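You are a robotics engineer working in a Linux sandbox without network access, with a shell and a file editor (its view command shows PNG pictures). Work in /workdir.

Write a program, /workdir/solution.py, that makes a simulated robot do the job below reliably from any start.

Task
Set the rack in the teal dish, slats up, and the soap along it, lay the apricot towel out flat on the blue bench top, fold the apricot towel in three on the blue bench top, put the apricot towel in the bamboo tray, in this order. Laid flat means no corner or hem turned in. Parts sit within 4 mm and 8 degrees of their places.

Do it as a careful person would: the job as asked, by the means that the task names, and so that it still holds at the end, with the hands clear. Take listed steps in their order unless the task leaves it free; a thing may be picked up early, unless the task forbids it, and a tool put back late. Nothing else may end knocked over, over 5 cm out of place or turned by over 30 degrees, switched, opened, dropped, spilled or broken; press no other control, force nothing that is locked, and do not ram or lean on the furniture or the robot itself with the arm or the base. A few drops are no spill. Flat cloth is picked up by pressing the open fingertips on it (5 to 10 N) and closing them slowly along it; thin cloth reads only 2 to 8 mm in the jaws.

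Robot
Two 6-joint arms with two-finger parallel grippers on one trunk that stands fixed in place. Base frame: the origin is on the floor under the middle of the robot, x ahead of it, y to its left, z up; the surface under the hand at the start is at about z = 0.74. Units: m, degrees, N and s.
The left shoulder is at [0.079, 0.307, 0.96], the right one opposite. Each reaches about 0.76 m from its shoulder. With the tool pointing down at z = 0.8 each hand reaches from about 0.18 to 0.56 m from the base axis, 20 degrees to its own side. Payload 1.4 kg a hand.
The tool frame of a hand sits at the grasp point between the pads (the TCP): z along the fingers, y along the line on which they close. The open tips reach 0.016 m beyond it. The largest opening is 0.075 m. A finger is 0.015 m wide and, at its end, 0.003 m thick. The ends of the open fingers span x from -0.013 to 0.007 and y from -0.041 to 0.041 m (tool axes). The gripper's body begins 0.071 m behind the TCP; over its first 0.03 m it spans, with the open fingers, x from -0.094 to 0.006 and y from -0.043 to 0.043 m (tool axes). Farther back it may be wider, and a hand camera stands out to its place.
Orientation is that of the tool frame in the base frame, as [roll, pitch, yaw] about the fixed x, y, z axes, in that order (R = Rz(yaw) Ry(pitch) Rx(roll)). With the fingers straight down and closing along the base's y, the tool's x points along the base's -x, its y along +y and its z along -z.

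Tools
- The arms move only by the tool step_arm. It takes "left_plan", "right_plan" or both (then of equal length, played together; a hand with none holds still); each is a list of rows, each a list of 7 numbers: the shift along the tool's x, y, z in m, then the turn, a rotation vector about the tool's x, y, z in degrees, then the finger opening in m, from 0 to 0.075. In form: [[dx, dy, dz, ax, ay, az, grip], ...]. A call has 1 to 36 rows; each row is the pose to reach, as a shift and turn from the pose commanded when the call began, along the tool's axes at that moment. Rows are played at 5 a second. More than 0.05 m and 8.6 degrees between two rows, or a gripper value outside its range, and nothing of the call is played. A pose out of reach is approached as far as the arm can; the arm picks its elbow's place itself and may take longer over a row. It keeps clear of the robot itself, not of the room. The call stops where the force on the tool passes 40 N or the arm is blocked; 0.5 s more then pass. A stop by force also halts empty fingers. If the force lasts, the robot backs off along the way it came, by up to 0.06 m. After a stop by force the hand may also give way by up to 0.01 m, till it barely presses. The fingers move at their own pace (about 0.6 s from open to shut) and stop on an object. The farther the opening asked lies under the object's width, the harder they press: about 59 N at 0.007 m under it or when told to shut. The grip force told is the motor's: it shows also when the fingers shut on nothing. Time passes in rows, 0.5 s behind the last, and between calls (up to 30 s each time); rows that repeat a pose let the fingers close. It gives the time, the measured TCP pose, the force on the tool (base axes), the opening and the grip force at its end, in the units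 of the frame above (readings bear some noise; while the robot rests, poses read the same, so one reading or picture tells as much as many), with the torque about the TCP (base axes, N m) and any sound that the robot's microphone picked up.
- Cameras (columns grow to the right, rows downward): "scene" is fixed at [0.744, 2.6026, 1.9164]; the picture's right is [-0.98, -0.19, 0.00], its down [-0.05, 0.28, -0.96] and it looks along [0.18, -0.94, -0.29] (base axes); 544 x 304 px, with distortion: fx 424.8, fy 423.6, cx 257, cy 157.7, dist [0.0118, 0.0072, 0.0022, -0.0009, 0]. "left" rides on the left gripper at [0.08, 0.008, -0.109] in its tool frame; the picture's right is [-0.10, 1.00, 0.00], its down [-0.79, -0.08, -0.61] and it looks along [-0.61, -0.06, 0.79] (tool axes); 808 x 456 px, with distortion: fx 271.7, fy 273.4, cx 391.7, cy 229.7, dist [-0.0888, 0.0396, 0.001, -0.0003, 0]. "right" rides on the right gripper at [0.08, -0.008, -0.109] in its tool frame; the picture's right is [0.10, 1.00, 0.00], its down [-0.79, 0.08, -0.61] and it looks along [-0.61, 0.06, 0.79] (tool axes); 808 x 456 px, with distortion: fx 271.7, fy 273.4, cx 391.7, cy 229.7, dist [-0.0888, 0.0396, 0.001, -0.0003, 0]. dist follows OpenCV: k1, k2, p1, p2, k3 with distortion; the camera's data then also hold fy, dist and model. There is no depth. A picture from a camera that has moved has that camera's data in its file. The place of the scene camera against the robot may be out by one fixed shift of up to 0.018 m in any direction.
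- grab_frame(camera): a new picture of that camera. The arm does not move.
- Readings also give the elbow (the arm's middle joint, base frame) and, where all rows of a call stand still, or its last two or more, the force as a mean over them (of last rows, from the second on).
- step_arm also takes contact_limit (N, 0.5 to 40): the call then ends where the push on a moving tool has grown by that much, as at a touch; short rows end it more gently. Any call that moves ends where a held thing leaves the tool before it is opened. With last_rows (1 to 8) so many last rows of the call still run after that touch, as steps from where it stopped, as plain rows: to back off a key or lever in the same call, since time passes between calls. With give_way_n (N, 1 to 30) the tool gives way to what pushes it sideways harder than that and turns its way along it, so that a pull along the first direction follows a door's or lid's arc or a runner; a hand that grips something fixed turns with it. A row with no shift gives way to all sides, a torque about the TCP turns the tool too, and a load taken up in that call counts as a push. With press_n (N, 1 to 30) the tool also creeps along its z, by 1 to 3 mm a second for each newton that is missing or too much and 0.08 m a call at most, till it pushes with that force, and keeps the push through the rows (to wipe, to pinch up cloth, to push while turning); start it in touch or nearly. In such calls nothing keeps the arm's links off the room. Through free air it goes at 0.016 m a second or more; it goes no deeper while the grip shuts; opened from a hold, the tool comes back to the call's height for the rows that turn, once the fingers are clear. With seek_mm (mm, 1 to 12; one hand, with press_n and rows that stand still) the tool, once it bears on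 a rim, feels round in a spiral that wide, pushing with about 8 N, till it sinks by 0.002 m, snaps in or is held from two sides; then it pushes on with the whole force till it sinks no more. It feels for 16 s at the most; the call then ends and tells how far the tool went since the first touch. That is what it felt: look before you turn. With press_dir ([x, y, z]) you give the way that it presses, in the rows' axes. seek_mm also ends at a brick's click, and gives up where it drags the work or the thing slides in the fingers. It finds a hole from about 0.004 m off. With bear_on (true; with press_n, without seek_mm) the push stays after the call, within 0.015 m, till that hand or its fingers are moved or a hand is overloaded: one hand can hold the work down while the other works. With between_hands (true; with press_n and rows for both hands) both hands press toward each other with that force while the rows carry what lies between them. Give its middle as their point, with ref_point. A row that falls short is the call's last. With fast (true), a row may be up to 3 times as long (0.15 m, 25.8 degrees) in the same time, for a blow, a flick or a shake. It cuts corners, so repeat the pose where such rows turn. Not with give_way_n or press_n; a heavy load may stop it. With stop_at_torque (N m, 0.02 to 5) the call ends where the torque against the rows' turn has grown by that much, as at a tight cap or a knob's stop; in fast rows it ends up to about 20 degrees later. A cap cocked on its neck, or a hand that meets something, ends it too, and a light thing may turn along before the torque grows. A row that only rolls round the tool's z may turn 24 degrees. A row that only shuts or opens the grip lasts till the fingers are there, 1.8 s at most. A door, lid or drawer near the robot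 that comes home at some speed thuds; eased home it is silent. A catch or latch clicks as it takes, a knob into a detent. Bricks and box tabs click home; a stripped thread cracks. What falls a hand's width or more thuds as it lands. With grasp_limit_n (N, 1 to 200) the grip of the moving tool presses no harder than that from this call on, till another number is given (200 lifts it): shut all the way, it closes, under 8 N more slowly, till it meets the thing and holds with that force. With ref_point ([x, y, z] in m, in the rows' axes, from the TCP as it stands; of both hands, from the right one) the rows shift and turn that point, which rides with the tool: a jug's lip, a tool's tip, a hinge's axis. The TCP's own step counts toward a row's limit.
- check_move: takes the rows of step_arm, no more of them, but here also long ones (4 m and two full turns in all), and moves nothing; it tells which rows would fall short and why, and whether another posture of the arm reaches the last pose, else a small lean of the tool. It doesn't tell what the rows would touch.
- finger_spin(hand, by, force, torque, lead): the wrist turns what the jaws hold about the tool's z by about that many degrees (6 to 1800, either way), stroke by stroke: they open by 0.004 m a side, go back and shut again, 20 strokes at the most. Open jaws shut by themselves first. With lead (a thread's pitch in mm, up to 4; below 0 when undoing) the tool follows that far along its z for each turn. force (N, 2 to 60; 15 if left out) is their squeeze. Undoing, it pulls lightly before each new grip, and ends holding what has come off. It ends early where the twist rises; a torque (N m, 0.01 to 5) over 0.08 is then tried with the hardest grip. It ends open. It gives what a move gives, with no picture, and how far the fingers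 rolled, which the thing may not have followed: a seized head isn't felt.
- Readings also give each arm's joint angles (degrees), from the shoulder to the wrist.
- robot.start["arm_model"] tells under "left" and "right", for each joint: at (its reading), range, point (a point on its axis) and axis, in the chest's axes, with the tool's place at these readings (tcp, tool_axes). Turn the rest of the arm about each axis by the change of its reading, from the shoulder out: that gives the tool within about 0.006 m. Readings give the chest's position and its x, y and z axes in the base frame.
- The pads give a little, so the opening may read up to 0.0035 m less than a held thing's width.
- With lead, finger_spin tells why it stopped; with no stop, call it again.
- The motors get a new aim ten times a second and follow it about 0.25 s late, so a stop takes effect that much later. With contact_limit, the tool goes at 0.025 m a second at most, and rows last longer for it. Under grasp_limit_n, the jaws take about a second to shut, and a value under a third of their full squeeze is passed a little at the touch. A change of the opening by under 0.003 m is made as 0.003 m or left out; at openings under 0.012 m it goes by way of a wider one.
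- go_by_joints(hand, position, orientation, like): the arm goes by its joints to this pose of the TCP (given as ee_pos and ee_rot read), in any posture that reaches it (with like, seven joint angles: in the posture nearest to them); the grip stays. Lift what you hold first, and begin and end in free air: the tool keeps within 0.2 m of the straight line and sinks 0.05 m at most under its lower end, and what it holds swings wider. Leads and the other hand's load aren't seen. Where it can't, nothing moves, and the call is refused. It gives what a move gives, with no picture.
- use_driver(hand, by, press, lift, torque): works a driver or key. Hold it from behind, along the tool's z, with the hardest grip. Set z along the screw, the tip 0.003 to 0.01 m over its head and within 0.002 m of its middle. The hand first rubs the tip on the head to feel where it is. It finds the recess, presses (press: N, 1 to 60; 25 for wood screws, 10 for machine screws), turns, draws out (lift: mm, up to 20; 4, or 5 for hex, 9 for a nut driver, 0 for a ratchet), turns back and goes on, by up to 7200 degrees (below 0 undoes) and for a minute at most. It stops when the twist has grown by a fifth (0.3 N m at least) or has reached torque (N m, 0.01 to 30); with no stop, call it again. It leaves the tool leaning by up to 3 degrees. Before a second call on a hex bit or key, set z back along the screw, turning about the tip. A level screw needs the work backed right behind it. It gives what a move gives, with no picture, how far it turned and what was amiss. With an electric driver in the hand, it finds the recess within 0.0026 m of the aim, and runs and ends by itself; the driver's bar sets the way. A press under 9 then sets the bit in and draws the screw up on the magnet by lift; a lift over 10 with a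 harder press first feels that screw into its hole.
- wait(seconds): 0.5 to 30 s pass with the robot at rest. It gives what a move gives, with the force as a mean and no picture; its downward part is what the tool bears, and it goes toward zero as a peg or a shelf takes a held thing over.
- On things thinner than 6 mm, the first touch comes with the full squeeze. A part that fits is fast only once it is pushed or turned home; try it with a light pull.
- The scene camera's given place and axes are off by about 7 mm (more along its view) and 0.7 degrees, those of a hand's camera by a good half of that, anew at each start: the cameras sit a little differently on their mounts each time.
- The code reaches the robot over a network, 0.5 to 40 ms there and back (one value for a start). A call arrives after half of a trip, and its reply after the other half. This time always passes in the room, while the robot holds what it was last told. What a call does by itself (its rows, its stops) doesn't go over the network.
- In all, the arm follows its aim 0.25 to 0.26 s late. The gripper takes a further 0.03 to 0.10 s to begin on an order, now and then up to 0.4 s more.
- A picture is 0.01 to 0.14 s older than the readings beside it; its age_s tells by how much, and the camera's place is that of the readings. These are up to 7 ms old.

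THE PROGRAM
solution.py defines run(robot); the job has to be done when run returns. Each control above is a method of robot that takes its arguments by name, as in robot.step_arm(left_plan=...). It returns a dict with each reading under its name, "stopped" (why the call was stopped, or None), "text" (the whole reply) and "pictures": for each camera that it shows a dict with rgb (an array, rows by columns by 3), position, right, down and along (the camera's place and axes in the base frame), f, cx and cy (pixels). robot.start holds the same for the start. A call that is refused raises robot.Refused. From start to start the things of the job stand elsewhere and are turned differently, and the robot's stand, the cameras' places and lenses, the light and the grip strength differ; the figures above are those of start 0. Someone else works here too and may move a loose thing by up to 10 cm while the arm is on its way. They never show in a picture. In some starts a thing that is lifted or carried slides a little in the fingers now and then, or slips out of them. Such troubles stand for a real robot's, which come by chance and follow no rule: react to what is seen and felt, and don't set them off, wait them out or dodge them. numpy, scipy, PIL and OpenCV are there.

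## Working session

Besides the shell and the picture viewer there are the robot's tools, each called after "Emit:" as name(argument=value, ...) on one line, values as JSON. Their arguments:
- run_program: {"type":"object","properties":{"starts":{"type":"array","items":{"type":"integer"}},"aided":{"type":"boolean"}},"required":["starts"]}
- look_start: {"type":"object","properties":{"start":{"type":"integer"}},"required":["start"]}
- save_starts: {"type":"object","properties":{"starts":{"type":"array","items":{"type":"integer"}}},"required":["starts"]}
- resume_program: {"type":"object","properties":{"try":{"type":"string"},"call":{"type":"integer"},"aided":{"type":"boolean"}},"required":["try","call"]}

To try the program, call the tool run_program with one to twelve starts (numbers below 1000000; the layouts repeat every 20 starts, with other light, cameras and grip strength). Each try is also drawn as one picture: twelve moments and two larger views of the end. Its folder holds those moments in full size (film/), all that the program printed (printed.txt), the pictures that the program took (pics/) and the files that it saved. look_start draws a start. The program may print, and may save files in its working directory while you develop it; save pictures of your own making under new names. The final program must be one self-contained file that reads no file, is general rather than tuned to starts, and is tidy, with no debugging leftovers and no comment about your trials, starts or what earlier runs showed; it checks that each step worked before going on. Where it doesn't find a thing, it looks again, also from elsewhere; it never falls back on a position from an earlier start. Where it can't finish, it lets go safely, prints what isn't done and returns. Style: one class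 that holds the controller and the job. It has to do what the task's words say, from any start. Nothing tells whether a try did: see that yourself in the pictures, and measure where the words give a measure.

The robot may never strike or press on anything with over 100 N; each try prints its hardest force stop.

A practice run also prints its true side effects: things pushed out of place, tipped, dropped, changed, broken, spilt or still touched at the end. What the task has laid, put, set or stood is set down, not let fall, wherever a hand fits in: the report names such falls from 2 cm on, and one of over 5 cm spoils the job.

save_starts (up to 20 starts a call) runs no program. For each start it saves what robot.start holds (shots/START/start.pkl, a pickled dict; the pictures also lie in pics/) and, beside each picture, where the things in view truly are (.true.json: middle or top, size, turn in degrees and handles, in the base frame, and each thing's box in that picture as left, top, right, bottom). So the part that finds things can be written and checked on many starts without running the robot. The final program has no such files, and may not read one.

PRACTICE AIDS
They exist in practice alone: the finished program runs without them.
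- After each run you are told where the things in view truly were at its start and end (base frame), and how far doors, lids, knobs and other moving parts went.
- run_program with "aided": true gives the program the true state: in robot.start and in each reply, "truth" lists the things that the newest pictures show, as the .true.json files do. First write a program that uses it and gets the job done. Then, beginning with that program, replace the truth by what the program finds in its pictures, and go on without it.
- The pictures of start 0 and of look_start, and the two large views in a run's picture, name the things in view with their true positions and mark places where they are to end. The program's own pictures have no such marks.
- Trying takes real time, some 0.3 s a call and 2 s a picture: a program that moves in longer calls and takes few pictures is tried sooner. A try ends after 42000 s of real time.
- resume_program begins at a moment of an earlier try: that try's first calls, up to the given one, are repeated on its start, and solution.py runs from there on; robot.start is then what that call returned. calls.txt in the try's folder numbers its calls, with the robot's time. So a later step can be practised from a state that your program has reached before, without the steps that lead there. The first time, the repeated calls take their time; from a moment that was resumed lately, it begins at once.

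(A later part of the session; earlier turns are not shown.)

```bash
cd /workdir/dev; cp clean50.py ../solution.py; cut -c1-230 ../runs/054_start567/log.txt | sed -n 1,200p
```

```text
1 1.6 play_rows<survey 5 L[0.321 0.263 0.235] w0.0750 F[1.8, -0.6, 1.1] R[ 0.321 -0.179  0.233] w0.0750 F[-1.8, -0.3, 0.2] 
4 look left ['dish', 'tray']
5 look right ['basket', 'dish', 'rack']
6 4.7 play_rows<survey 10 L[0.419 0.307 0.213] w0.0750 F[-2.7, 0.4, -1.1] R[ 0.421 -0.229  0.212] w0.0750 F[-2.5, -0.7, -0.5] 
7 look left ['dish', 'rack', 'soap', 'tray']
8 look right ['basket', 'dish', 'rack', 'soap']
9 8.3 play_rows<survey 14 L[0.365 0.201 0.164] w0.0750 F[2.0, 0.0, 1.0] R[ 0.366 -0.12   0.166] w0.0750 F[3.2, 1.1, 0.4] 
10 look left ['dish', 'rack', 'soap', 'tray']
11 look right ['basket', 'dish', 'rack', 'soap']
12 10.3 play_rows<park<pick 6 L[0.27  0.4   0.226] w0.0750 F[0.4, -0.9, -1.6] 
13 11.4 play_rows<move<pick 3 R[ 0.421 -0.148  0.087] w0.0660 F[-2.0, -0.2, -0.2] 
14 12.5 play_rows<move<pick 3 R[ 0.427 -0.145  0.049] w0.0660 F[0.3, 0.5, 1.0] 
15 look right ['basket', 'dish', 'rack']
16 13.6 play_rows<move<settle 2 R[ 0.427 -0.148  0.027] w0.0660 F[-3.4, -1.3, -0.1] 
17 14.3 play_rows<move<settle 1 R[ 0.433 -0.145  0.03 ] w0.0660 F[-2.3, -0.6, -0.3] 
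18 15.1 play_rows<move<settle 1 R[ 0.432 -0.147  0.031] w0.0660 F[2.6, 1.5, -0.9] 
19 16.7 play_rows<move<close_on 3 R[ 0.428 -0.147  0.013] w0.0660 F[-0.3, -0.5, 1.7] 
20 17.4 play_rows<move<settle 1 R[ 0.429 -0.148  0.013] w0.0660 F[-1.5, -0.3, 1.2] 
21 18.2 play_rows<move<settle 1 R[ 0.43  -0.147  0.015] w0.0660 F[-0.5, 0.0, -0.5] 
22 20.7 set_grip<close_on<pick<seat 6 R[ 0.43  -0.147  0.014] w0.0491 F[1.4, -0.2, -0.5] 
23 21.6 play_rows<move<pick 2 R[ 0.431 -0.148  0.057] w0.0491 F[0.1, -0.8, -1.0] 
24 25.9 play_rows<move<put 18 R[ 0.429 -0.026  0.057] w0.0491 F[-5.7, -4.6, 0.8] 
25 look right ['dish', 'soap']
    held rack est [ 1.5 -5.4 43. ] -0.5 0 true [ 1 -4 42] -1 1
26 27.0 play_rows<move<settle 2 R[ 0.428 -0.025  0.037] w0.0491 F[1.6, 0.2, -0.3] 
27 27.9 play_rows<move<settle 1 R[ 0.43  -0.025  0.033] w0.0491 F[3.0, 3.2, -0.8] 
28 look right ['dish']
    held rack est [-0.8 -1.5 22.3] -0.1 0 true [-2  0 20] 0 1
29 28.8 play_rows<move<settle 1 R[ 0.43  -0.023  0.03 ] w0.0491 F[-2.2, -1.9, 0.5] 
30 29.5 play_rows<move<settle 1 R[ 0.431 -0.024  0.028] w0.0491 F[3.2, 2.6, 0.2] 
31 30.3 play_rows<move<settle 1 R[ 0.428 -0.023  0.03 ] w0.0491 F[2.7, 1.5, -1.3] 
32 31.0 play_rows<move<settle 1 R[ 0.43  -0.024  0.032] w0.0491 F[-1.0, -0.6, -1.5] 
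33 31.7 play_rows<move<settle 1 R[ 0.431 -0.021  0.027] w0.0491 F[-3.3, -3.1, 0.2] 
34 32.5 play_rows<move<settle 1 R[ 0.431 -0.024  0.023] w0.0491 F[0.7, 2.0, 3.6] 
35 33.2 play_rows<move<settle 1 R[ 0.43  -0.023  0.023] w0.0491 F[-1.7, -2.2, 2.9] 
36 34.0 play_rows<move<settle 1 R[ 0.431 -0.024  0.023] w0.0491 F[-0.2, 0.6, 3.3] 
37 34.8 play_rows<move<settle 1 R[ 0.431 -0.024  0.023] w0.0491 F[-0.4, 1.9, 3.6] 
38 35.5 play_rows<move<settle 1 R[ 0.43  -0.022  0.023] w0.0491 F[3.4, 2.6, 5.9] 
39 look right ['dish']
    held rack est [ 0.4 -0.7 12. ] -0.4 1 true [ 0  1 11] 0 1
40 41.5 set_grip<release_part<put<g 3 R[ 0.431 -0.023  0.02 ] w0.0491 F[0.1, -1.0, 4.8] 
41 42.5 set_grip<release_part<put<g 2 R[ 0.431 -0.023  0.02 ] w0.0491 F[-0.6, -0.6, 5.7] 
42 43.8 set_grip<release_part<put<g 4 R[ 0.431 -0.023  0.02 ] w0.0491 F[0.3, -0.9, 4.1] 
43 44.5 play_rows<move<settle 1 R[ 0.431 -0.023  0.02 ] w0.0491 F[0.8, -1.0, -2.6] 
44 45.3 play_rows<move<settle 1 R[ 0.432 -0.024  0.02 ] w0.0491 F[1.6, 2.4, -1.4] 
45 46.1 play_rows<move<settle 1 R[ 0.429 -0.023  0.02 ] w0.0491 F[-1.9, -1.5, -2.0] 
46 52.0 set_grip<release_part<put<g 3 R[ 0.429 -0.022  0.021] w0.0491 F[1.7, 1.2, -2.6] 
47 53.0 set_grip<release_part<put<g 2 R[ 0.429 -0.022  0.021] w0.0491 F[1.4, 0.9, -2.6] 
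48 54.5 set_grip<release_part<put<g 4 R[ 0.429 -0.022  0.021] w0.0491 F[0.9, 0.2, -0.3] 
49 55.2 play_rows<move<settle 1 R[ 0.427 -0.024  0.023] w0.0491 F[0.1, -0.3, -0.9] 
50 56.1 play_rows<move<settle 1 R[ 0.43  -0.021  0.029] w0.0491 F[-2.9, -4.3, -1.5] 
51 56.8 play_rows<move<settle 1 R[ 0.431 -0.021  0.027] w0.0491 F[5.1, 3.4, -2.1] 
52 62.8 set_grip<release_part<put<g 3 R[ 0.43  -0.022  0.028] w0.0491 F[-0.8, -0.7, -3.1] 
53 63.7 set_grip<release_part<put<g 2 R[ 0.43  -0.022  0.028] w0.0491 F[-1.1, -0.4, -2.0] 
54 65.2 set_grip<release_part<put<g 4 R[ 0.431 -0.022  0.028] w0.0491 F[2.2, 2.3, 0.0] 
55 66.0 play_rows<move<settle 1 R[ 0.432 -0.021  0.034] w0.0491 F[-3.2, -2.7, -2.9] 
56 71.9 set_grip<release_part<put<g 3 R[ 0.432 -0.02   0.036] w0.0491 F[-0.2, 0.0, -2.4] 
57 72.8 set_grip<release_part<put<g 2 R[ 0.432 -0.02   0.036] w0.0491 F[-0.5, -0.2, -3.0] 
58 74.2 set_grip<release_part<put<g 4 R[ 0.433 -0.02   0.036] w0.0491 F[0.8, 0.7, 0.4] 
59 74.9 play_rows<move<settle 1 R[ 0.432 -0.02   0.04 ] w0.0491 F[-1.6, -1.8, -4.2] 
60 76.8 play_rows<release_part<put 7 R[ 0.433 -0.019  0.086] w0.0491 F[1.0, 0.1, -2.9] 
  ## PUT 60 77 ['right', 'rack'] [0 2 8] -1 1 | [ 14 162 -61] 40 0 [0.424, -0.028, 0.813] -88.0
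61 look right ['dish', 'soap']
62 77.7 play_rows<rise<lookouts 1 R[ 0.432 -0.018  0.123] w0.0491 F[0.1, -1.2, -3.5] 
63 80.7 play_rows<move<lookouts 12 R[ 0.336 -0.131  0.2  ] w0.0493 F[2.2, 2.4, -1.4] 
64 look right ['basket', 'soap']
65 82.7 play_rows<park<lookouts 7 R[ 0.272 -0.403  0.223] w0.0493 F[-3.1, 0.7, -4.2] 
66 85.0 play_rows<move<lookouts 9 L[0.329 0.126 0.193] w0.0750 F[-2.6, 1.1, -1.4] 
67 look left ['soap', 'tray']
68 87.1 play_rows<park<lookouts 7 L[0.271 0.4   0.22 ] w0.0750 F[-2.3, -1.8, -2.5] 
69 89.6 play_rows<move<lookouts 10 R[ 0.418 -0.295  0.225] w0.0493 F[-2.1, -0.9, -2.0] 
70 look right ['basket']
71 92.1 play_rows<park<lookouts 9 R[ 0.273 -0.4    0.227] w0.0493 F[2.4, 0.0, -1.3] 
72 94.6 play_rows<move<lookouts 10 L[0.421 0.296 0.223] w0.0750 F[-4.0, 0.3, -2.3] 
73 look left ['soap', 'tray']
74 97.1 play_rows<park<lookouts 9 L[0.272 0.4   0.226] w0.0750 F[0.7, 0.8, 0.0] 
75 98.4 play_rows<move<lookouts 4 R[ 0.303 -0.299  0.235] w0.0493 F[-2.3, -0.4, -2.9] 
76 look right ['soap']
77 99.6 play_rows<park<lookouts 3 R[ 0.273 -0.4    0.224] w0.0493 F[-0.9, 1.2, -3.2] 
78 101.0 play_rows<move<lookouts 4 L[0.302 0.298 0.237] w0.0750 F[-0.6, 0.1, -1.7] 
79 look left ['soap', 'tray']
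80 102.2 play_rows<park<lookouts 3 L[0.275 0.4   0.221] w0.0750 F[-1.2, -1.2, -1.3] 
81 105.0 play_rows<move<lookouts 11 R[ 0.504 -0.099  0.222] w0.0493 F[-2.7, -1.5, -2.5] 
82 look right ['basket', 'soap']
83 107.6 play_rows<park<lookouts 10 R[ 0.275 -0.401  0.222] w0.0493 F[2.6, -1.2, -1.1] 
84 110.3 play_rows<move<lookouts 11 L[0.503 0.095 0.227] w0.0750 F[-3.3, 3.3, -1.8] 
85 look left ['basket', 'tray']
86 113.0 play_rows<park<lookouts 10 L[0.273 0.402 0.224] w0.0750 F[2.9, 1.2, 1.1] 
87 115.6 play_rows<move<lookouts 10 R[ 0.257 -0.049  0.169] w0.0493 F[-2.0, -2.0, -3.0] 
88 look right ['basket', 'soap']
89 118.0 play_rows<park<lookouts 9 R[ 0.27  -0.403  0.221] w0.0493 F[-2.7, 1.7, -4.4] 
90 120.6 play_rows<move<lookouts 10 L[0.259 0.046 0.173] w0.0750 F[-2.2, 2.1, -0.9] 
91 look left ['soap', 'tray']
92 123.0 play_rows<park<lookouts 9 L[0.273 0.399 0.221] w0.0750 F[-2.6, -1.3, -2.2] 
93 125.4 play_rows<move<lookouts 9 R[ 0.549 -0.345  0.222] w0.0493 F[-2.2, -0.3, -2.8] 
94 look right ['basket']
95 127.4 play_rows<park<lookouts 7 R[ 0.28  -0.398  0.224] w0.0493 F[3.1, -1.0, 0.0] 
96 129.7 play_rows<move<lookouts 9 L[0.56  0.352 0.223] w0.0750 F[-1.6, -0.1, -1.3] 
97 look left ['tray']
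```

View /workdir/runs/054_start567/film.png

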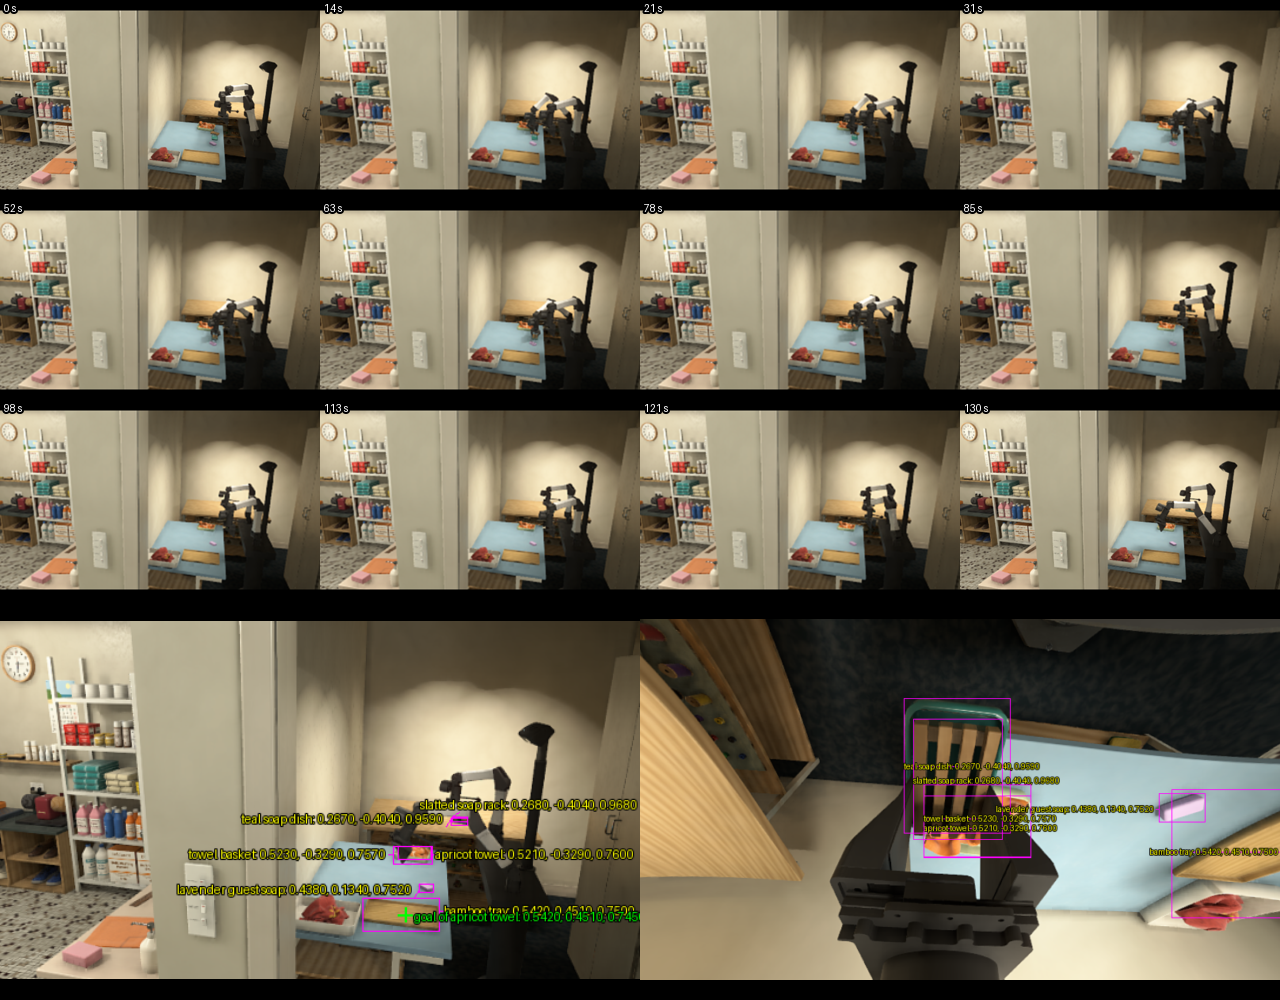

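```bash
cd /workdir/dev; cat part1_motion.py
```

```text
    # ------------------------------------------------------------------ kinematics

    @staticmethod
    def forward(hand, q):
        """TCP pose at six joint angles."""
        axes = rot(2, -SIDE[hand] * q[0])
        place = SHOULDER[hand] + axes[:, 0] * SHOULDER_OUT
        for angle, link in ((q[1], (0, 0, UPPER_ARM)), (q[2] - 90, (FOREARM[0], 0, FOREARM[1])),
                            (q[3] - 90, (0, 0, -WRIST_DROP))):
            axes = axes @ rot(1, angle)
            place = place + axes @ link
        axes = axes @ rot(0, SIDE[hand] * (q[4] - 90)) @ rot(2, SIDE[hand] * q[5])
        return place + axes @ WRIST_TO_TCP, axes @ DOWN

    @staticmethod
    def inverse(hand, place, axes):
        """Joint angles for a TCP pose, and how far the arm is stretched for it."""
        wrist = place - axes @ DOWN @ WRIST_TO_TCP - SHOULDER[hand]
        swing = heading(wrist)
        local = rot(2, -swing) @ axes @ DOWN
        pitch = np.arctan2(local[0, 2], local[2, 2])
        out = np.hypot(*wrist[:2]) - SHOULDER_OUT + WRIST_DROP * np.sin(pitch)
        up = wrist[2] + WRIST_DROP * np.cos(pitch)
        stretch, forearm = np.hypot(out, up), np.hypot(*FOREARM)
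        bend = np.arccos(np.clip((stretch ** 2 - UPPER_ARM ** 2 - forearm ** 2) / (2 * UPPER_ARM * forearm), -1, 1))
        q2 = np.arctan2(out, up) - np.arctan2(forearm * np.sin(bend), UPPER_ARM + forearm * np.cos(bend))
        q3 = bend + np.arctan2(FOREARM[1], FOREARM[0])
        q5 = np.pi / 2 - SIDE[hand] * np.arcsin(np.clip(local[1, 2], -1, 1))
        q6 = SIDE[hand] * np.arctan2(local[1, 0], local[1, 1])
        return np.r_[-SIDE[hand] * swing, np.degrees([q2, q3, pitch - q2 - q3 + np.pi, q5, q6])], stretch

    def slack(self, hand, place, axes, joints=6):
        """How much room the arm has left at a pose, in degrees or mm; below 0 it is out of reach."""
        q, stretch = self.inverse(hand, place, axes)
        q = q - self.offsets(hand)
        return min(*np.minimum(q - JOINT_LOW, JOINT_HIGH - q)[:joints], (FULL_STRETCH - stretch) * 1000)

    def offsets(self, hand):
        return self.state[SLOT[hand]][:6] + self.play[hand]

    def read_pose(self, hand):
        axes = Rotation.from_euler("xyz", self.reading[hand + "_ee_rot"], degrees=True).as_matrix()
        return np.array(self.reading[hand + "_ee_pos"], float), axes

    def joints(self, hand):
        return self.inverse(hand, *self.read_pose(hand))[0]

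    def pose(self, hand):
        """Where the TCP truly is."""
        return self.forward(hand, self.joints(hand) + self.offsets(hand))

    def tip(self, hand):
        place, axes = self.pose(hand)
        return place + axes @ TIP

    def width(self, hand):
        return self.reading[hand + "_gripper_width"]

    # ------------------------------------------------------------------ motion

    def step(self, **arguments):
        reply = self.robot.step_arm(**arguments)
        self.reading.update(reply)
        return reply["stopped"]

    def between(self, hand, start, end, count):
        """Poses from start to end: in a straight line where the arm can follow that, else by its joints."""
        parts = np.arange(1, count + 1) / count
        line = [start[0] + (end[0] - start[0]) * t for t in parts]
        change = turn_of(end[1] @ start[1].T)
        q0, q1 = self.inverse(hand, *start)[0], self.inverse(hand, *end)[0]
        by_joints = [self.forward(hand, q0 + (q1 - q0) * t) for t in parts]
        least = min(0.0, self.slack(hand, *start), self.slack(hand, *end)) - 1.0
        for way in ([(p, turn(change * t) @ start[1]) for p, t in zip(line, parts)],
                    [(p, pose[1]) for p, pose in zip(line, by_joints)]):
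            if all(self.slack(hand, *pose) >= least for pose in way):
                return way
        return by_joints

    def follow(self, ways, pace=0.04, hold=0, **options):
        """Move hands together through equally many (place, axes, opening) each; None keeps a value."""
        last = {hand: self.pose(hand) for hand in ways}
        rows = {hand: [] for hand in ways}
        for goals in zip(*ways.values()):
            ends = {hand: (last[hand][0] if g[0] is None else np.asarray(g[0], float),
                           last[hand][1] if g[1] is None else g[1]) for hand, g in zip(ways, goals)}
            count = 1
            while True:
                legs = {hand: [last[hand]] + self.between(hand, last[hand], ends[hand], count) for hand in ways}
                excess = max(self.stride(a, b, pace, 7.5) for leg in legs.values() for a, b in zip(leg, leg[1:]))
                if excess <= 1.0 or count > 100:
                    break
                count = max(count + 1, int(np.ceil(count * excess)))
            for hand, goal in zip(ways, goals):
                opening = self.grip[hand] if goal[2] is None else goal[2]
                rows[hand] += [(*pose, opening) for pose in legs[hand][1:]]
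                self.grip[hand] = opening
            last = ends
        return self.play_rows({hand: rows[hand] + rows[hand][-1:] * hold for hand in ways}, **options)

    @staticmethod
    def stride(a, b, length, angle):
        """The step between two poses, as a share of the greatest one allowed."""
        return max(np.linalg.norm(b[0] - a[0]) / length, np.linalg.norm(turn_of(b[1] @ a[1].T)) / angle)

    def play_rows(self, rows, yielding=False, **options):
        """Send rows of true poses, with each joint's aim ahead of the joint by what its friction holds back.

        What else an arm falls short by is made up for in the next call; yielding arms don't pull against each other for it.
        """
        aims, limits = {}, np.array([0.0495, 8.5]) * (3 if options.get("fast") else 1)
        for hand in rows:
            self.free_elbow(hand)
            before, lead = self.joints(hand), self.lead[hand]
            aims[hand] = [(before + lead, rows[hand][0][2])]
            for (place, axes, opening), lift in zip(rows[hand], self.lifts_over_soap(rows[hand])):
                q = self.bent(self.inverse(hand, place + [0, 0, lift], axes)[0] - self.offsets(hand), LEAST_BEND)
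                lead = np.clip(lead + 12 * (q - before), -FRICTION, FRICTION)
                aims[hand].append((q + lead, opening))
                before = q
        i = 1
        while i < len(next(iter(aims.values()))):
            if all(self.stride(self.forward(hand, aim[i - 1][0]), self.forward(hand, aim[i][0]), *limits) <= 1
                   for hand, aim in aims.items()):
                i += 1
            else:
                for aim in aims.values():
                    aim.insert(i, ((aim[i - 1][0] + aim[i][0]) / 2, aim[i][1]))
        for first in range(0, i - 1, 36):
            plans = {}
            for hand, aim in aims.items():
                p0, r0 = self.forward(hand, aim[first][0])
                poses = [(*self.forward(hand, q), opening) for q, opening in aim[first + 1:first + 37]]
                plans[hand + "_plan"] = [[float(v) for v in (*(r0.T @ (p - p0)), *turn_of(r0.T @ r), opening)]
                                         for p, r, opening in poses]
            stopped = self.step(**plans, **options)
            if any(np.linalg.norm(self.forward(hand, aim[:first + 37][-1][0])[0] - self.read_pose(hand)[0]) > 0.04
                   for hand, aim in aims.items()):
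                stopped = stopped or "fell short"
            for hand, aim in aims.items():
                self.lead[hand] = np.zeros(6) if stopped else self.lead_left(hand, aim[:first + 37][-1][0], yielding)
            if stopped:
                return stopped
        return None

    def lifts_over_soap(self, rows):
        """By how much each row is raised, so that the hand's camera passes over the soap once that is in its place."""
        cameras = np.array([place + axes @ CAMERA_BODY for place, axes, _ in rows])
        over = (self.distance("dish", cameras) < 0.03) & (self.steps_done > 1)
        lacks, count = over * (TOP + STANDING["dish"] + CAMERA_CLEAR - cameras[:, 2]), np.arange(len(rows))
        lifts = np.max(lacks - 0.012 * np.abs(count - count[:, None]), 1)
        return np.maximum(0.0, np.r_[lifts[:-1], lacks[-1]])

    @staticmethod
    def bent(q, least):
        """Joint angles with the elbow bent by that much at least, and the hand turned as before."""
        return q + max(0.0, least - q[2]) * np.array([0, -0.5, 1, -0.5, 0, 0])

    def free_elbow(self, hand):
        """Bend an elbow again that has gone through the straight arm; rows can't do that."""
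        if self.reading[hand + "_joint angles"][3] < 16:
            q = self.bent(self.joints(hand), LEAST_BEND + 10)
            place, axes = self.forward(hand, q)
            self.reading.update(self.robot.go_by_joints(
                hand=hand, position=place.tolist(), like=np.insert(q, 2, 0.0).tolist(),
                orientation=Rotation.from_matrix(axes).as_euler("xyz", degrees=True).tolist()))
            self.lead[hand] = np.zeros(6)

    def lead_left(self, hand, aim, yielding):
        """How far an aim is taken to lie ahead of the joints: by their friction, and by the pull of cloth between the hands."""
        place, axes = self.read_pose(hand)
        outward = unit(place - self.read_pose(OTHER[hand])[0])
        held_back = max(0.0, (self.forward(hand, aim)[0] - place) @ outward) if yielding else 0.0
        free = self.inverse(hand, place + held_back * outward, axes)[0]
        return free - self.joints(hand) + np.clip(aim - free, -FRICTION, FRICTION)

    def move(self, hand, place=None, axes=None, opening=None, **options):
        return self.follow({hand: [(place, axes, opening)]}, **options)

    def settle(self, hand, place, axes, within=0.001, tries=4):
        """Work a hand up to a pose against the joints' friction; its height may be off by twice as much."""
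        for attempt in range(tries + 1):
            now = self.pose(hand)
            if np.linalg.norm((now[0] - place) * [1, 1, 0.5]) < within and self.stride(now, (now[0], axes), 1, 1.2) < 1:
                return True
            if attempt < tries:
                self.move(hand, place, axes, pace=0.012)
        return False

    def set_grip(self, hands, opening, rows=2, **options):
        for hand in hands:
            self.grip[hand], self.lead[hand] = opening, np.clip(self.lead[hand], -FRICTION, FRICTION)
        return self.step(**{hand + "_plan": [[0.0] * 6 + [float(opening)]] * rows for hand in hands}, **options)

    def rise(self, hands, height):
        """Lift hands straight up until their tips are at least that high over the bench."""
        ways = {}
        for hand in hands:
            lack = TOP + height - self.tip(hand)[2]
            if lack > 0.005:
                ways[hand] = [(self.pose(hand)[0] + [0, 0, lack], None, None)]
        if ways:
            self.follow(ways)

    @staticmethod
    def rest_pose(hand):
        return np.array([0.27, 0.4 * SIDE[hand], 0.98]), facing(0.0)
```

```bash
cd /workdir/dev; cat part2_vision.py
```

```text
    # ------------------------------------------------------------------ pictures

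    @staticmethod
    def picture_axes(picture):
        u, _, vt = np.linalg.svd(np.array([picture["right"], picture["down"], picture["along"]], float).T)
        return u @ vt

    @staticmethod
    def sample(image, pixels):
        pixels = np.asarray(pixels, np.float32)
        values = cv2.remap(image, pixels.reshape(len(pixels), -1, 2), None, cv2.INTER_LINEAR,
                           borderMode=cv2.BORDER_REPLICATE)
        return values.reshape(pixels.shape[:-1] + image.shape[2:])

    @staticmethod
    def rays(view, pixels):
        """Directions (x, y, 1) in the camera's frame, by the lens figures as told."""
        picture = view.picture
        if not len(pixels):
            return np.zeros((0, 3))
        matrix = np.array([[picture["f"], 0, picture["cx"]], [0, picture["fy"], picture["cy"]], [0, 0, 1.0]])
        flat = cv2.undistortPointsIter(np.asarray(pixels, float).reshape(-1, 1, 2), matrix,
                                       np.asarray(picture["dist"], float), None, None, (3, 25, 1e-6)).reshape(-1, 2)
        return np.c_[flat, np.ones(len(flat))]

    def aim(self, view, arm, play):
        """Set the view's tool and camera pose and lens correction from an arm model."""
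        shift, axes = self.mount[view.hand]
        view.tool = self.forward(view.hand, view.q + arm[:6] + play)
        view.place = view.tool[0] + view.tool[1] @ (shift + arm[6:9] / 1000)
        view.axes = view.tool[1] @ axes @ turn(arm[9:12])
        view.scale = np.array([1 + arm[12] / 100] * 2 + [1.0])
        view.shift = np.r_[arm[13:15] / view.picture["f"], 0.0]

    @staticmethod
    def project(view, points):
        """Pixels of points in the base frame; points out of view land far outside the picture."""
        picture = view.picture
        local = (np.atleast_2d(points) - view.place) @ view.axes
        depth = np.maximum(local[:, 2], 0.4 * np.hypot(local[:, 0], local[:, 1]) + 1e-6)
        x, y, _ = ((local / depth[:, None] - view.shift) / view.scale).T
        k1, k2, p1, p2, k3 = picture["dist"]
        r2 = x * x + y * y
        radial = 1 + r2 * (k1 + r2 * (k2 + r2 * k3))
        return np.c_[picture["f"] * (x * radial + 2 * p1 * x * y + p2 * (r2 + 2 * x * x)) + picture["cx"],
                     picture["fy"] * (y * radial + p1 * (r2 + 2 * y * y) + 2 * p2 * x * y) + picture["cy"]]

    @staticmethod
    def cast(view, rays, height=0.0):
        """Where rays meet the level at a height over the bench top."""
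        way = (rays * view.scale + view.shift) @ view.axes.T
        return view.place + way * ((TOP + height - view.place[2]) / np.minimum(way[:, 2], -1e-3))[:, None]

    def over_bench(self, points, margin=0.0):
        place, axes = self.thing("bench")
        return (np.abs((np.atleast_2d(points) - place) @ axes)[:, :2] < np.array(SIZE["bench"][:2]) / 2 + margin).all(1)

    def gripper_in(self, view):
        """Where the hand's own gripper may be in its picture."""
        mask = np.zeros(view.picture["rgb"].shape[:2], np.uint8)
        for points in (GRIPPER_BODY, *((FINGER + [0, self.width(view.hand) / 2, 0]) * [1, side, 1] for side in (-1, 1))):
            pixels = self.project(view, view.tool[0] + points @ view.tool[1].T).clip(-2000, 3000).astype(np.int32)
            cv2.fillConvexPoly(mask, cv2.convexHull(pixels), 1)
        return cv2.dilate(mask, np.ones((21, 21), np.uint8)) > 0

    def sort_colours(self, view):
        """Take the picture's colours relative to the bench's, and mark what has which colour."""
        smooth = cv2.GaussianBlur(view.picture["rgb"].astype(np.float32), (0, 0), 0.8) + 6.0
        rows, columns = np.indices(smooth.shape[:2], dtype=np.float32)
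        outward = ((columns - view.picture["cx"]) ** 2 + (rows - view.picture["cy"]) ** 2) / 400.0 ** 2
        view.ground = ground = self.cast(view, self.rays(view, np.c_[columns[GRID].ravel(), rows[GRID].ravel()]))
        if "bench" in self.found:
            inner = self.over_bench(ground, -0.03)
        else:
            inner = (np.abs(ground[:, 0] - 0.58) < 0.22) & (np.abs(ground[:, 1] - 0.1) < 0.4)
        logs, far = np.log(smooth[GRID].reshape(-1, 3)), outward[GRID].ravel()
        tint = logs[:, [0, 2]] - logs[:, 1:2]
        colour = self.bench_colour.get(view.hand)
        level = np.log(150.0)
        if inner.sum() > 30:
            inner &= (logs[:, 1] > np.percentile(logs[inner, 1], 90) - 0.7)
            clipped = logs.max(1) > np.log(252.0)
            if colour is None:
                colour = np.array([np.median(tint[inner & ~clipped if (inner & ~clipped).sum() > 30 else inner], axis=0), [0.0, 0.0]])
            basis = np.c_[np.ones(len(far)), far]
            for spread in (0.1, 0.07, 0.06):
                near = inner & (np.abs(tint - basis @ colour) < spread).all(1)
                unclipped = near & ~clipped
                a = basis[unclipped]
                colour = colour + np.linalg.solve(a.T @ a + 30 * np.eye(2), a.T @ (tint[unclipped] - a @ colour))
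            if near.sum() > 30:
                level = np.median(logs[near, 1])
                self.bench_colour[view.hand] = colour
        if colour is None:
            raise RuntimeError("the bench is not in view")
        tints = np.exp(colour[0] + outward[..., None] * colour[1]).astype(np.float32)
        view.relative = smooth / (np.float32(np.exp(level)) * np.dstack([tints[..., 0], np.ones_like(rows), tints[..., 1]]))
        r, g, b = np.moveaxis(view.relative, 2, 0)
        red, blue = np.log(r / g), np.log(b / g)
        glare = (smooth[..., 2] > 252) & (smooth[..., 0] < smooth[..., 1] + 2) & (smooth[..., 1] > 215)
        view.mask = {
            "bench": ((red < 0.09) & (red > -0.15) & (np.abs(blue) < 0.09) & (g > 0.35)) | glare,
            "dish": (red < -0.17) & (blue < -0.02) & (g > 0.16),
            "soap": (red > 0.11) & (blue > -0.045) & (red + 2.2 * blue > 0.09) & (r > 0.3) & ~glare,
            "basket": (red > 0.0) & (red < 0.19) & (blue < -0.17) & (blue < -0.06 - red) & (g > 0.3),
            "wood": (red > 0.2) & (blue < -0.22) & (red < 0.3 - 0.35 * blue) & (red > -0.42 * blue) & (g > 0.25),
            "towel": (red > 0.42) & (blue < -0.27) & (red > 0.3 - 0.35 * blue) & (blue < -0.42 * red) & (r > 0.2),
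        }
        view.mask["gripper"] = self.gripper_in(view)
        for name, least in (("towel", 0.8), ("soap", 0.5)):
            view.mask[name] &= (r > least) | ~view.mask["gripper"]  # the fingers mirror them dimly
        view.mask["wood or towel"] = (smooth[..., 0] > 256) & (blue < -0.2) & (red > 0.12)
        view.mask["basket"] &= ~view.mask["wood or towel"]
        view.mask["wood"] |= view.mask["wood or towel"]
        coarse = self.over_bench(ground).reshape(rows[GRID].shape).astype(np.uint8)
        view.mask["basket"] &= cv2.resize(coarse, rows.shape[::-1], interpolation=cv2.INTER_NEAREST) > 0
        view.mask["rack"] = view.mask["tray"] = view.mask["wood"]
        view.contrast = {"bench": g + b - r, "dish": g - r, "soap": r + b - 2 * g, "rack": r - b, "tray": r - b,
                         "basket": g - b, "towel": r - b}

    def outline(self, view, name, region, beside):
        """Rays through the region's outline, at the places where the mask beside lies outside it."""
        contours, _ = cv2.findContours(region, cv2.RETR_EXTERNAL, cv2.CHAIN_APPROX_NONE)
        if not contours:
            return np.zeros((0, 3))
        pixels = np.vstack(contours)[:, 0].astype(np.float32)
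        if name in SEAT:  # gaps between the slats and glare on the soap don't count
            region = cv2.fillConvexPoly(np.zeros_like(region), cv2.convexHull(pixels.astype(np.int32)), 1)
            core = cv2.erode(region, np.ones((5, 5), np.uint8))
            pixels = pixels[core[pixels[:, 1].astype(int), pixels[:, 0].astype(int)] == 0]
        pixels = pixels[(pixels > 4).all(1) & (pixels < np.array(region.shape[::-1]) - 5).all(1)]
        pixels = pixels[self.sample(cv2.dilate(beside.astype(np.uint8), np.ones((11, 11), np.uint8)), pixels) > 0] if len(pixels) else pixels
        pixels = pixels[::6 if name in ("bench", "tray", "basket") else max(2, len(pixels) // 130)]
        if len(pixels) < 4:
            return np.zeros((0, 3))
        soft = cv2.blur(region.astype(np.float32), (7, 7))
        normal = np.stack([self.sample(soft, pixels - d) - self.sample(soft, pixels + d) for d in 2 * np.eye(2)], 1)
        normal /= np.linalg.norm(normal, axis=1, keepdims=True) + 1e-9
        steps = np.arange(-4.0, 4.1, 0.5)
        profile = self.sample(view.contrast[name], pixels[:, None] + normal[:, None] * steps[:, None])
        fall = profile[:, :-2] - profile[:, 2:]
        fall = np.maximum(fall - 0.45 * fall.max(1, keepdims=True), 0) + 1e-9
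        if name == "dish":
            fall *= np.cumsum(fall[:, ::-1], 1)[:, ::-1] < 0.8 * fall.sum(1, keepdims=True) + fall
        offset = (fall * steps[1:-1]).sum(1) / fall.sum(1)
        keep = (np.abs(offset) < 2.9) & (self.sample(beside.astype(np.float32), pixels + 5 * normal) > 0.5)
        return self.rays(view, (pixels + normal * offset[:, None])[keep])

    def fingertips(self, view):
        """Once for each hand: rays through both fingertips, with the points in the tool frame that they show."""
        opening, found, shifts = self.width(view.hand), [], []
        if opening < 0.06 or view.hand in self.tips_known:
            return []
        for side in (-1, 1):
            point = np.array([0.006, side * (opening / 2 + 0.0017), TIP[2]])
            u, v = self.project(view, view.tool[0] + view.tool[1] @ point)[0].round().astype(int)
            window = np.s_[v - 28:v + 36, u - 30:u + 30]
            patch = cv2.resize(view.relative[window].max(2), None, fx=4, fy=4)
            behind, finger = np.percentile(patch, 75), np.percentile(patch, 4)
            _, labels = cv2.connectedComponents((patch < (behind + finger) / 2).astype(np.uint8))
            if behind < 2 * finger or not labels[-1].any():
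                continue
            ys, xs = np.nonzero(labels == np.bincount(labels[-1][labels[-1] > 0]).argmax())
            top = ys.min()
            if not 8 < top < len(patch) - 45 or not 11 < np.ptp(xs[ys == top + 40]) / 4 < 17:
                continue
            pixel = [u - 30 + xs[ys == top + 8].mean() / 4 - 0.375, v - 28 + top / 4 - 0.5]
            if view.mask["bench"][int(pixel[1]) - 8:int(pixel[1]) - 4, int(pixel[0]) - 5:int(pixel[0]) + 6].all():
                found.append((self.rays(view, [pixel])[0], point))
                shifts.append(np.subtract(pixel, (u, v)))
        if len(found) < 2 or np.linalg.norm(shifts[0] - shifts[1]) > 10:
            return []
        self.tips_known.add(view.hand)
        return found

    # ------------------------------------------------------------------ fitting outlines

    def thing(self, name, values=None):
        """Pose of a thing that stands on the bench."""
        x, y, yaw = self.state[SLOT[name]] if values is None else values
        return np.array([x / 1000, y / 1000, TOP]), rot(2, yaw)

    @staticmethod
    def pair(view, name, pose, rays, gate):
        """Pair outline rays with the nearest edges of the thing's shape; drop those over gate pixels off."""
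        local = (SHAPE[name] @ pose[1].T + pose[0] - view.place) @ view.axes
        true = rays * view.scale + view.shift
        if name == "bench":
            x, y, _ = (view.place - pose[0]) @ pose[1]
            near, right, left = (int(v) for v in (x > SHAPE[name][0, 0], y > SHAPE[name][0, 1], y < SHAPE[name][2, 1]))
            edges = np.array([(near, 2 + near), (right, 4 + right), (2 + left, 6 + left), (5, 7)])
            a, b = local[edges[:, 0]], local[edges[:, 1]]
            normal = np.cross(a, b)
            off = np.abs(true @ normal.T) / np.hypot(normal[:, 0], normal[:, 1])
            off[(true @ np.cross(normal, a).T < 0) | (true @ np.cross(b, normal).T < 0)] = 9.0
            nearest, off = off.argmin(1), off.min(1)
        else:
            flat = local[:, :2] / np.maximum(local[:, 2:], 0.01)
            hull = cv2.convexHull(flat.astype(np.float32), returnPoints=False)[:, 0]
            edges = np.c_[hull, np.roll(hull, -1)]
            along = flat[edges[:, 1]] - flat[edges[:, 0]]
            normal = along[:, ::-1] * [1, -1] / (np.linalg.norm(along, axis=1, keepdims=True) + 1e-9)
            off = true[:, :2] @ normal.T - (normal * flat[edges[:, 0]]).sum(1)
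            nearest, off = off.argmax(1), np.abs(off.max(1))
        keep = off * view.picture["f"] < gate
        return rays[keep], edges[nearest[keep]]

    @staticmethod
    def misfit(view, name, pose, rays, edges):
        """Pixel distances of paired rays from their edges."""
        local = (SHAPE[name] @ pose[1].T + pose[0] - view.place) @ view.axes
        a, b = local[edges[:, 0]], local[edges[:, 1]]
        normal = a[:, [1, 2, 0]] * b[:, [2, 0, 1]] - a[:, [2, 0, 1]] * b[:, [1, 2, 0]]
        return ((normal * (rays * view.scale + view.shift)).sum(1) * view.picture["f"]
                / (np.hypot(normal[:, 0], normal[:, 1]) + 1e-12))

    def fit(self, view, name, rays, start, spread, gates=(60, 30, 15, 8, 5, 3, 3)):
        """Fit a thing's pose to its outline; spread: how far (mm, degrees) it may move along and about its axes."""
        spread = np.asarray(spread, float)
        free, change = np.flatnonzero(spread), np.zeros(6)

        def pose(c):
            return start[0] + start[1] @ c[:3] / 1000, start[1] @ turn(c[3:])

        information = np.diag(spread[free] ** -2.0)
        for gate in gates:
            paired = self.pair(view, name, pose(change), rays, gate)
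            error = self.misfit(view, name, pose(change), *paired)
            slope = np.stack([(self.misfit(view, name, pose(change + 0.05 * np.eye(6)[i]), *paired) - error) / 0.05
                              for i in free], 1)
            weighted = slope.T / (4.0 + (6.0 * error / gate) ** 2)
            information = weighted @ slope + np.diag(spread[free] ** -2.0)
            change[free] -= np.linalg.solve(information, weighted @ error + change[free] / spread[free] ** 2)
        doubt = np.zeros(6)
        doubt[free] = np.sqrt(np.diag(np.linalg.inv(information)))
        error = self.misfit(view, name, pose(change), *self.pair(view, name, pose(change), rays, 3.0))
        score = (1 - (error / 3.0) ** 2).sum()
        return SimpleNamespace(pose=pose(change), rays=rays, doubt=doubt, agreeing=len(error), score=score, flaw=1 - score / len(rays))

    def patches(self, view, name):
        """The patches of a thing's colour that lie over the bench: (mask, middle, length, width)."""
        mask = cv2.morphologyEx(view.mask[name].astype(np.uint8), cv2.MORPH_OPEN, np.ones((2, 2), np.uint8))
        gap = {"rack": 7, "dish": 41, "basket": 41}.get(name, 1)
        joined = cv2.dilate(mask, np.ones((gap, gap), np.uint8))
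        _, labels, stats, middles = cv2.connectedComponentsWithStats(joined)
        found = []
        for i in 1 + np.argsort(-stats[1:, 4])[:10]:
            region = ((labels == i) & (mask > 0)).astype(np.uint8)
            if region.sum() < 120 or not self.over_bench(self.cast(view, self.rays(view, middles[i:i + 1]), 0.02), 0.01)[0]:
                continue
            ground = self.cast(view, self.rays(view, cv2.convexHull(cv2.findNonZero(region))[:, 0]), 0.7 * SIZE[name][2])
            middle, sides, _ = cv2.minAreaRect(ground[:, :2].astype(np.float32))
            found.append((region, np.array(middle), max(sides), min(sides)))
        return found

    def search(self, view, name, height=0.0, beside=None, fallen=False):
        """Find a thing that stands at a height over the bench, or that has fallen and lies anyhow, wherever it is in the picture."""
        length, width, tall = SIZE[name]
        leans, spread, doubt, least = [(0, 0)], [60, 60, 6, 0, 0, 40], 3, 0.7
        if fallen:
            leans, spread, doubt, least = [(0, 0), (25, 0), (-25, 0), (0, 25), (0, -25), (90, 0)], [30, 30, 30, 25, 25, 40], 10, 0.5
        best = None
        for region, middle, long_side, short_side in self.patches(view, name):
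            if not (least * length < long_side < 1.15 * length + 0.04 and 0.7 * least * width < short_side < 1.15 * width + 0.04):
                continue
            rays = self.outline(view, name, region, view.mask["bench"] if beside is None else beside)
            if len(rays) < 20:
                continue
            for axes in (rot(2, yaw) @ turn([*lean, 0]) for yaw in (0, 45, 90, 135) for lean in leans):
                match = self.fit(view, name, rays, (at(middle, height + tall / 2) - axes[:, 2] * tall / 2, axes), spread)
                if match.doubt[[0, 1, 5]].max() < doubt and match.agreeing > 0.8 * len(rays) and (not best or match.score > best.score):
                    best = match
        return best

    def track(self, view, name, pose, spread, beside=None, margin=14):
        """Find a thing near where it is expected, also if only part of it shows."""
        hull = cv2.convexHull(self.project(view, SHAPE[name] @ pose[1].T + pose[0]).clip(-2000, 3000).astype(np.int32))
        near = cv2.fillConvexPoly(np.zeros(view.relative.shape[:2], np.uint8), hull, 1)
        near = cv2.dilate(near, np.ones((2 * margin + 1,) * 2, np.uint8))
        region = cv2.morphologyEx(view.mask[name].astype(np.uint8) & near, cv2.MORPH_OPEN, np.ones((2, 2), np.uint8))
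        if region.sum() < 100:
            return None
        rays = self.outline(view, name, region, view.mask["bench"] if beside is None else beside)
        if len(rays) < 15:
            return None
        match = self.fit(view, name, rays, pose, spread, (margin + 4, margin, 8, 5, 3, 3))
        return match if match.agreeing > max(14, 0.6 * len(rays)) else None

    def place_bench(self, views):
        """A first guess of the bench's place: its outlines run along its edges, and it holds what has its colour but no floor."""
        likeness = {view.hand: ((view.mask["bench"] & ~view.mask["gripper"]) - 1.0 * ~np.any(list(view.mask.values()), 0))[GRID].ravel()
                    for view in views}

        def score(view, place):
            self.state[SLOT["bench"]] = place
            pose = self.thing("bench")
            error = self.misfit(view, "bench", pose, *self.pair(view, "bench", pose, view.bench, 30))
            return (1 - (error / 30) ** 2).sum() + 0.2 * likeness[view.hand][self.over_bench(view.ground)].sum()

        guesses = [(x, y, 0.0) for x in range(440, 801, 30) for y in range(-150, 401, 30)]
        self.state[SLOT["bench"]] = max(guesses, key=lambda place: sum(score(view, place) for view in views))
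        self.found.add("bench")

    def adjust(self, view, seen, tips, gates):
        """One Kalman update of the arm model and the things' places; seen: {name: (rays, guessed place)}.

        Each picture has its own joint play, and each thing may have jumped since the last one.
        """
        loose = [name for name in seen if name != "bench"]
        play = slice(SLOTS, SLOTS + 6)
        jump = {name: slice(play.stop + 3 * i, play.stop + 3 * i + 3) for i, name in enumerate(loose)}
        prior = np.r_[self.state, np.zeros(6 + 3 * len(loose))]
        z = np.r_[view.state, view.play, np.zeros(3 * len(loose))]
        for name in loose:
            z[jump[name]] = seen[name][1] - z[SLOT[name]]
        jump_spread = {name: np.array([100.0, 100.0, 60.0]) for name in loose}
        known = np.linalg.inv(self.covariance)
        arm = SLOT[view.hand]

        def pose(v, name):
            return self.thing(name, v[SLOT[name]] + (v[jump[name]] if name in jump else 0.0))

        def errors(v, pairs):
            self.aim(view, v[arm], v[play])
            parts = [self.misfit(view, name, pose(v, name), *pairs[name]) for name in seen]
            for ray, point in tips:
                local = (view.tool[0] + view.tool[1] @ point - view.place) @ view.axes
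                parts.append((local / local[2] - ray * view.scale - view.shift)[:2] * view.picture["f"])
            return np.concatenate(parts)

        for count, gate in enumerate(gates):
            self.aim(view, z[arm], z[play])
            pairs = {name: self.pair(view, name, pose(z, name), seen[name][0], gate) for name in seen}
            error = errors(z, pairs)
            slope = np.zeros((len(error), len(z)))
            for i in np.r_[(arm, *(SLOT[name] for name in seen))]:
                slope[:, i] = (errors(z + 0.02 * (np.arange(len(z)) == i), pairs) - error) / 0.02
            slope[:, play] = slope[:, arm][:, :6]
            for name in loose:
                slope[:, jump[name]] = slope[:, SLOT[name]]
            noise = np.concatenate([np.full(len(pairs[name][0]), max(EDGE_NOISE[name], gate / 1.5)) for name in seen])
            weight = np.r_[noise ** -2.0 / (1 + (2.5 * error[:len(noise)] / gate) ** 2), np.full(2 * len(tips), 3.0)]
            belief = block_diag(known, np.diag(np.concatenate([JOINT_PLAY, *jump_spread.values()]) ** -2.0))
            covariance = np.linalg.inv(belief + (slope.T * weight) @ slope)
            z = z - covariance @ (belief @ (z - prior) + (slope.T * weight) @ error)
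            if count == len(gates) - 3:
                for name in loose:
                    doubt = covariance[jump[name], jump[name]] + np.eye(3)
                    if name in self.found and z[jump[name]] @ np.linalg.solve(doubt, z[jump[name]]) < 12:
                        jump_spread[name] = np.array([0.6, 0.6, 0.5])
        merge = np.eye(SLOTS, len(z))
        for name in loose:
            merge[SLOT[name], jump[name]] = np.eye(3)
        view.state, view.play = merge @ z, z[play]
        self.aim(view, z[arm], view.play)
        return merge @ covariance @ merge.T

    def take_view(self, hand):
        """A hand's picture, with its colours sorted and the rays through the bench's outline."""
        self.reading.update(self.robot.grab_frame(camera=hand))
        view = SimpleNamespace(hand=hand, picture=self.reading["pictures"][hand], play=np.zeros(6), q=self.joints(hand))
        self.aim(view, self.state[SLOT[hand]], view.play)
        self.sort_colours(view)
        bench = cv2.morphologyEx(view.mask["bench"].astype(np.uint8), cv2.MORPH_OPEN, np.ones((3, 3), np.uint8))
        _, labels, stats, _ = cv2.connectedComponentsWithStats(bench)
        bench = ((stats[:, 4] > (1500 if "bench" in self.found else 12000))[labels] & (labels > 0)).astype(np.uint8)
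        view.bench = self.outline(view, "bench", bench, ~np.any([view.mask[name] for name in ("towel", "wood", "basket", "gripper")], 0))
        return view

    def look(self, hand):
        """Take a picture, refine the model with it and note which things it shows."""
        view = self.take_view(hand)
        seen, tips, view.state = {"bench": (view.bench, None)}, self.fingertips(view), self.state
        joints = np.arange(6) + SLOT[hand].start
        self.covariance[joints, joints] += (0.3 * JOINT_PLAY) ** 2
        rough = self.covariance[joints, joints].sum() > 5
        self.adjust(view, seen, tips, (45, 45, 30, 20, 12, 8, 5) if rough else (14, 9, 5))
        for name in sorted(self.on_bench):
            match = None
            if name in self.found:
                match = self.track(view, name, self.thing(name, view.state[SLOT[name]]), [12, 12, 2, 0, 0, 6])
            if match is None or match.agreeing < 0.8 * len(match.rays):
                match = self.search(view, name) or match
            if match and name in self.found and name in STANDING and np.linalg.norm(match.pose[0] - self.thing(name)[0]) > 0.14:
                continue  # nothing is moved that far; it is something of the same colour
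            if match and unit(view.place - match.pose[0])[2] > 0.5:
                yaw, before = heading(match.pose[1][:, 0]), self.state[SLOT[name]][2]
                seen[name] = (match.rays, np.r_[match.pose[0][:2] * 1000, before + wrap(yaw - before, 90 if name == "basket" else 180)])
        self.covariance = self.adjust(view, seen, tips, (10, 6, 4, 3, 3))
        self.state, self.play[hand] = view.state, view.play
        self.found |= set(seen)
        view.seen = set(seen)
        return view
```

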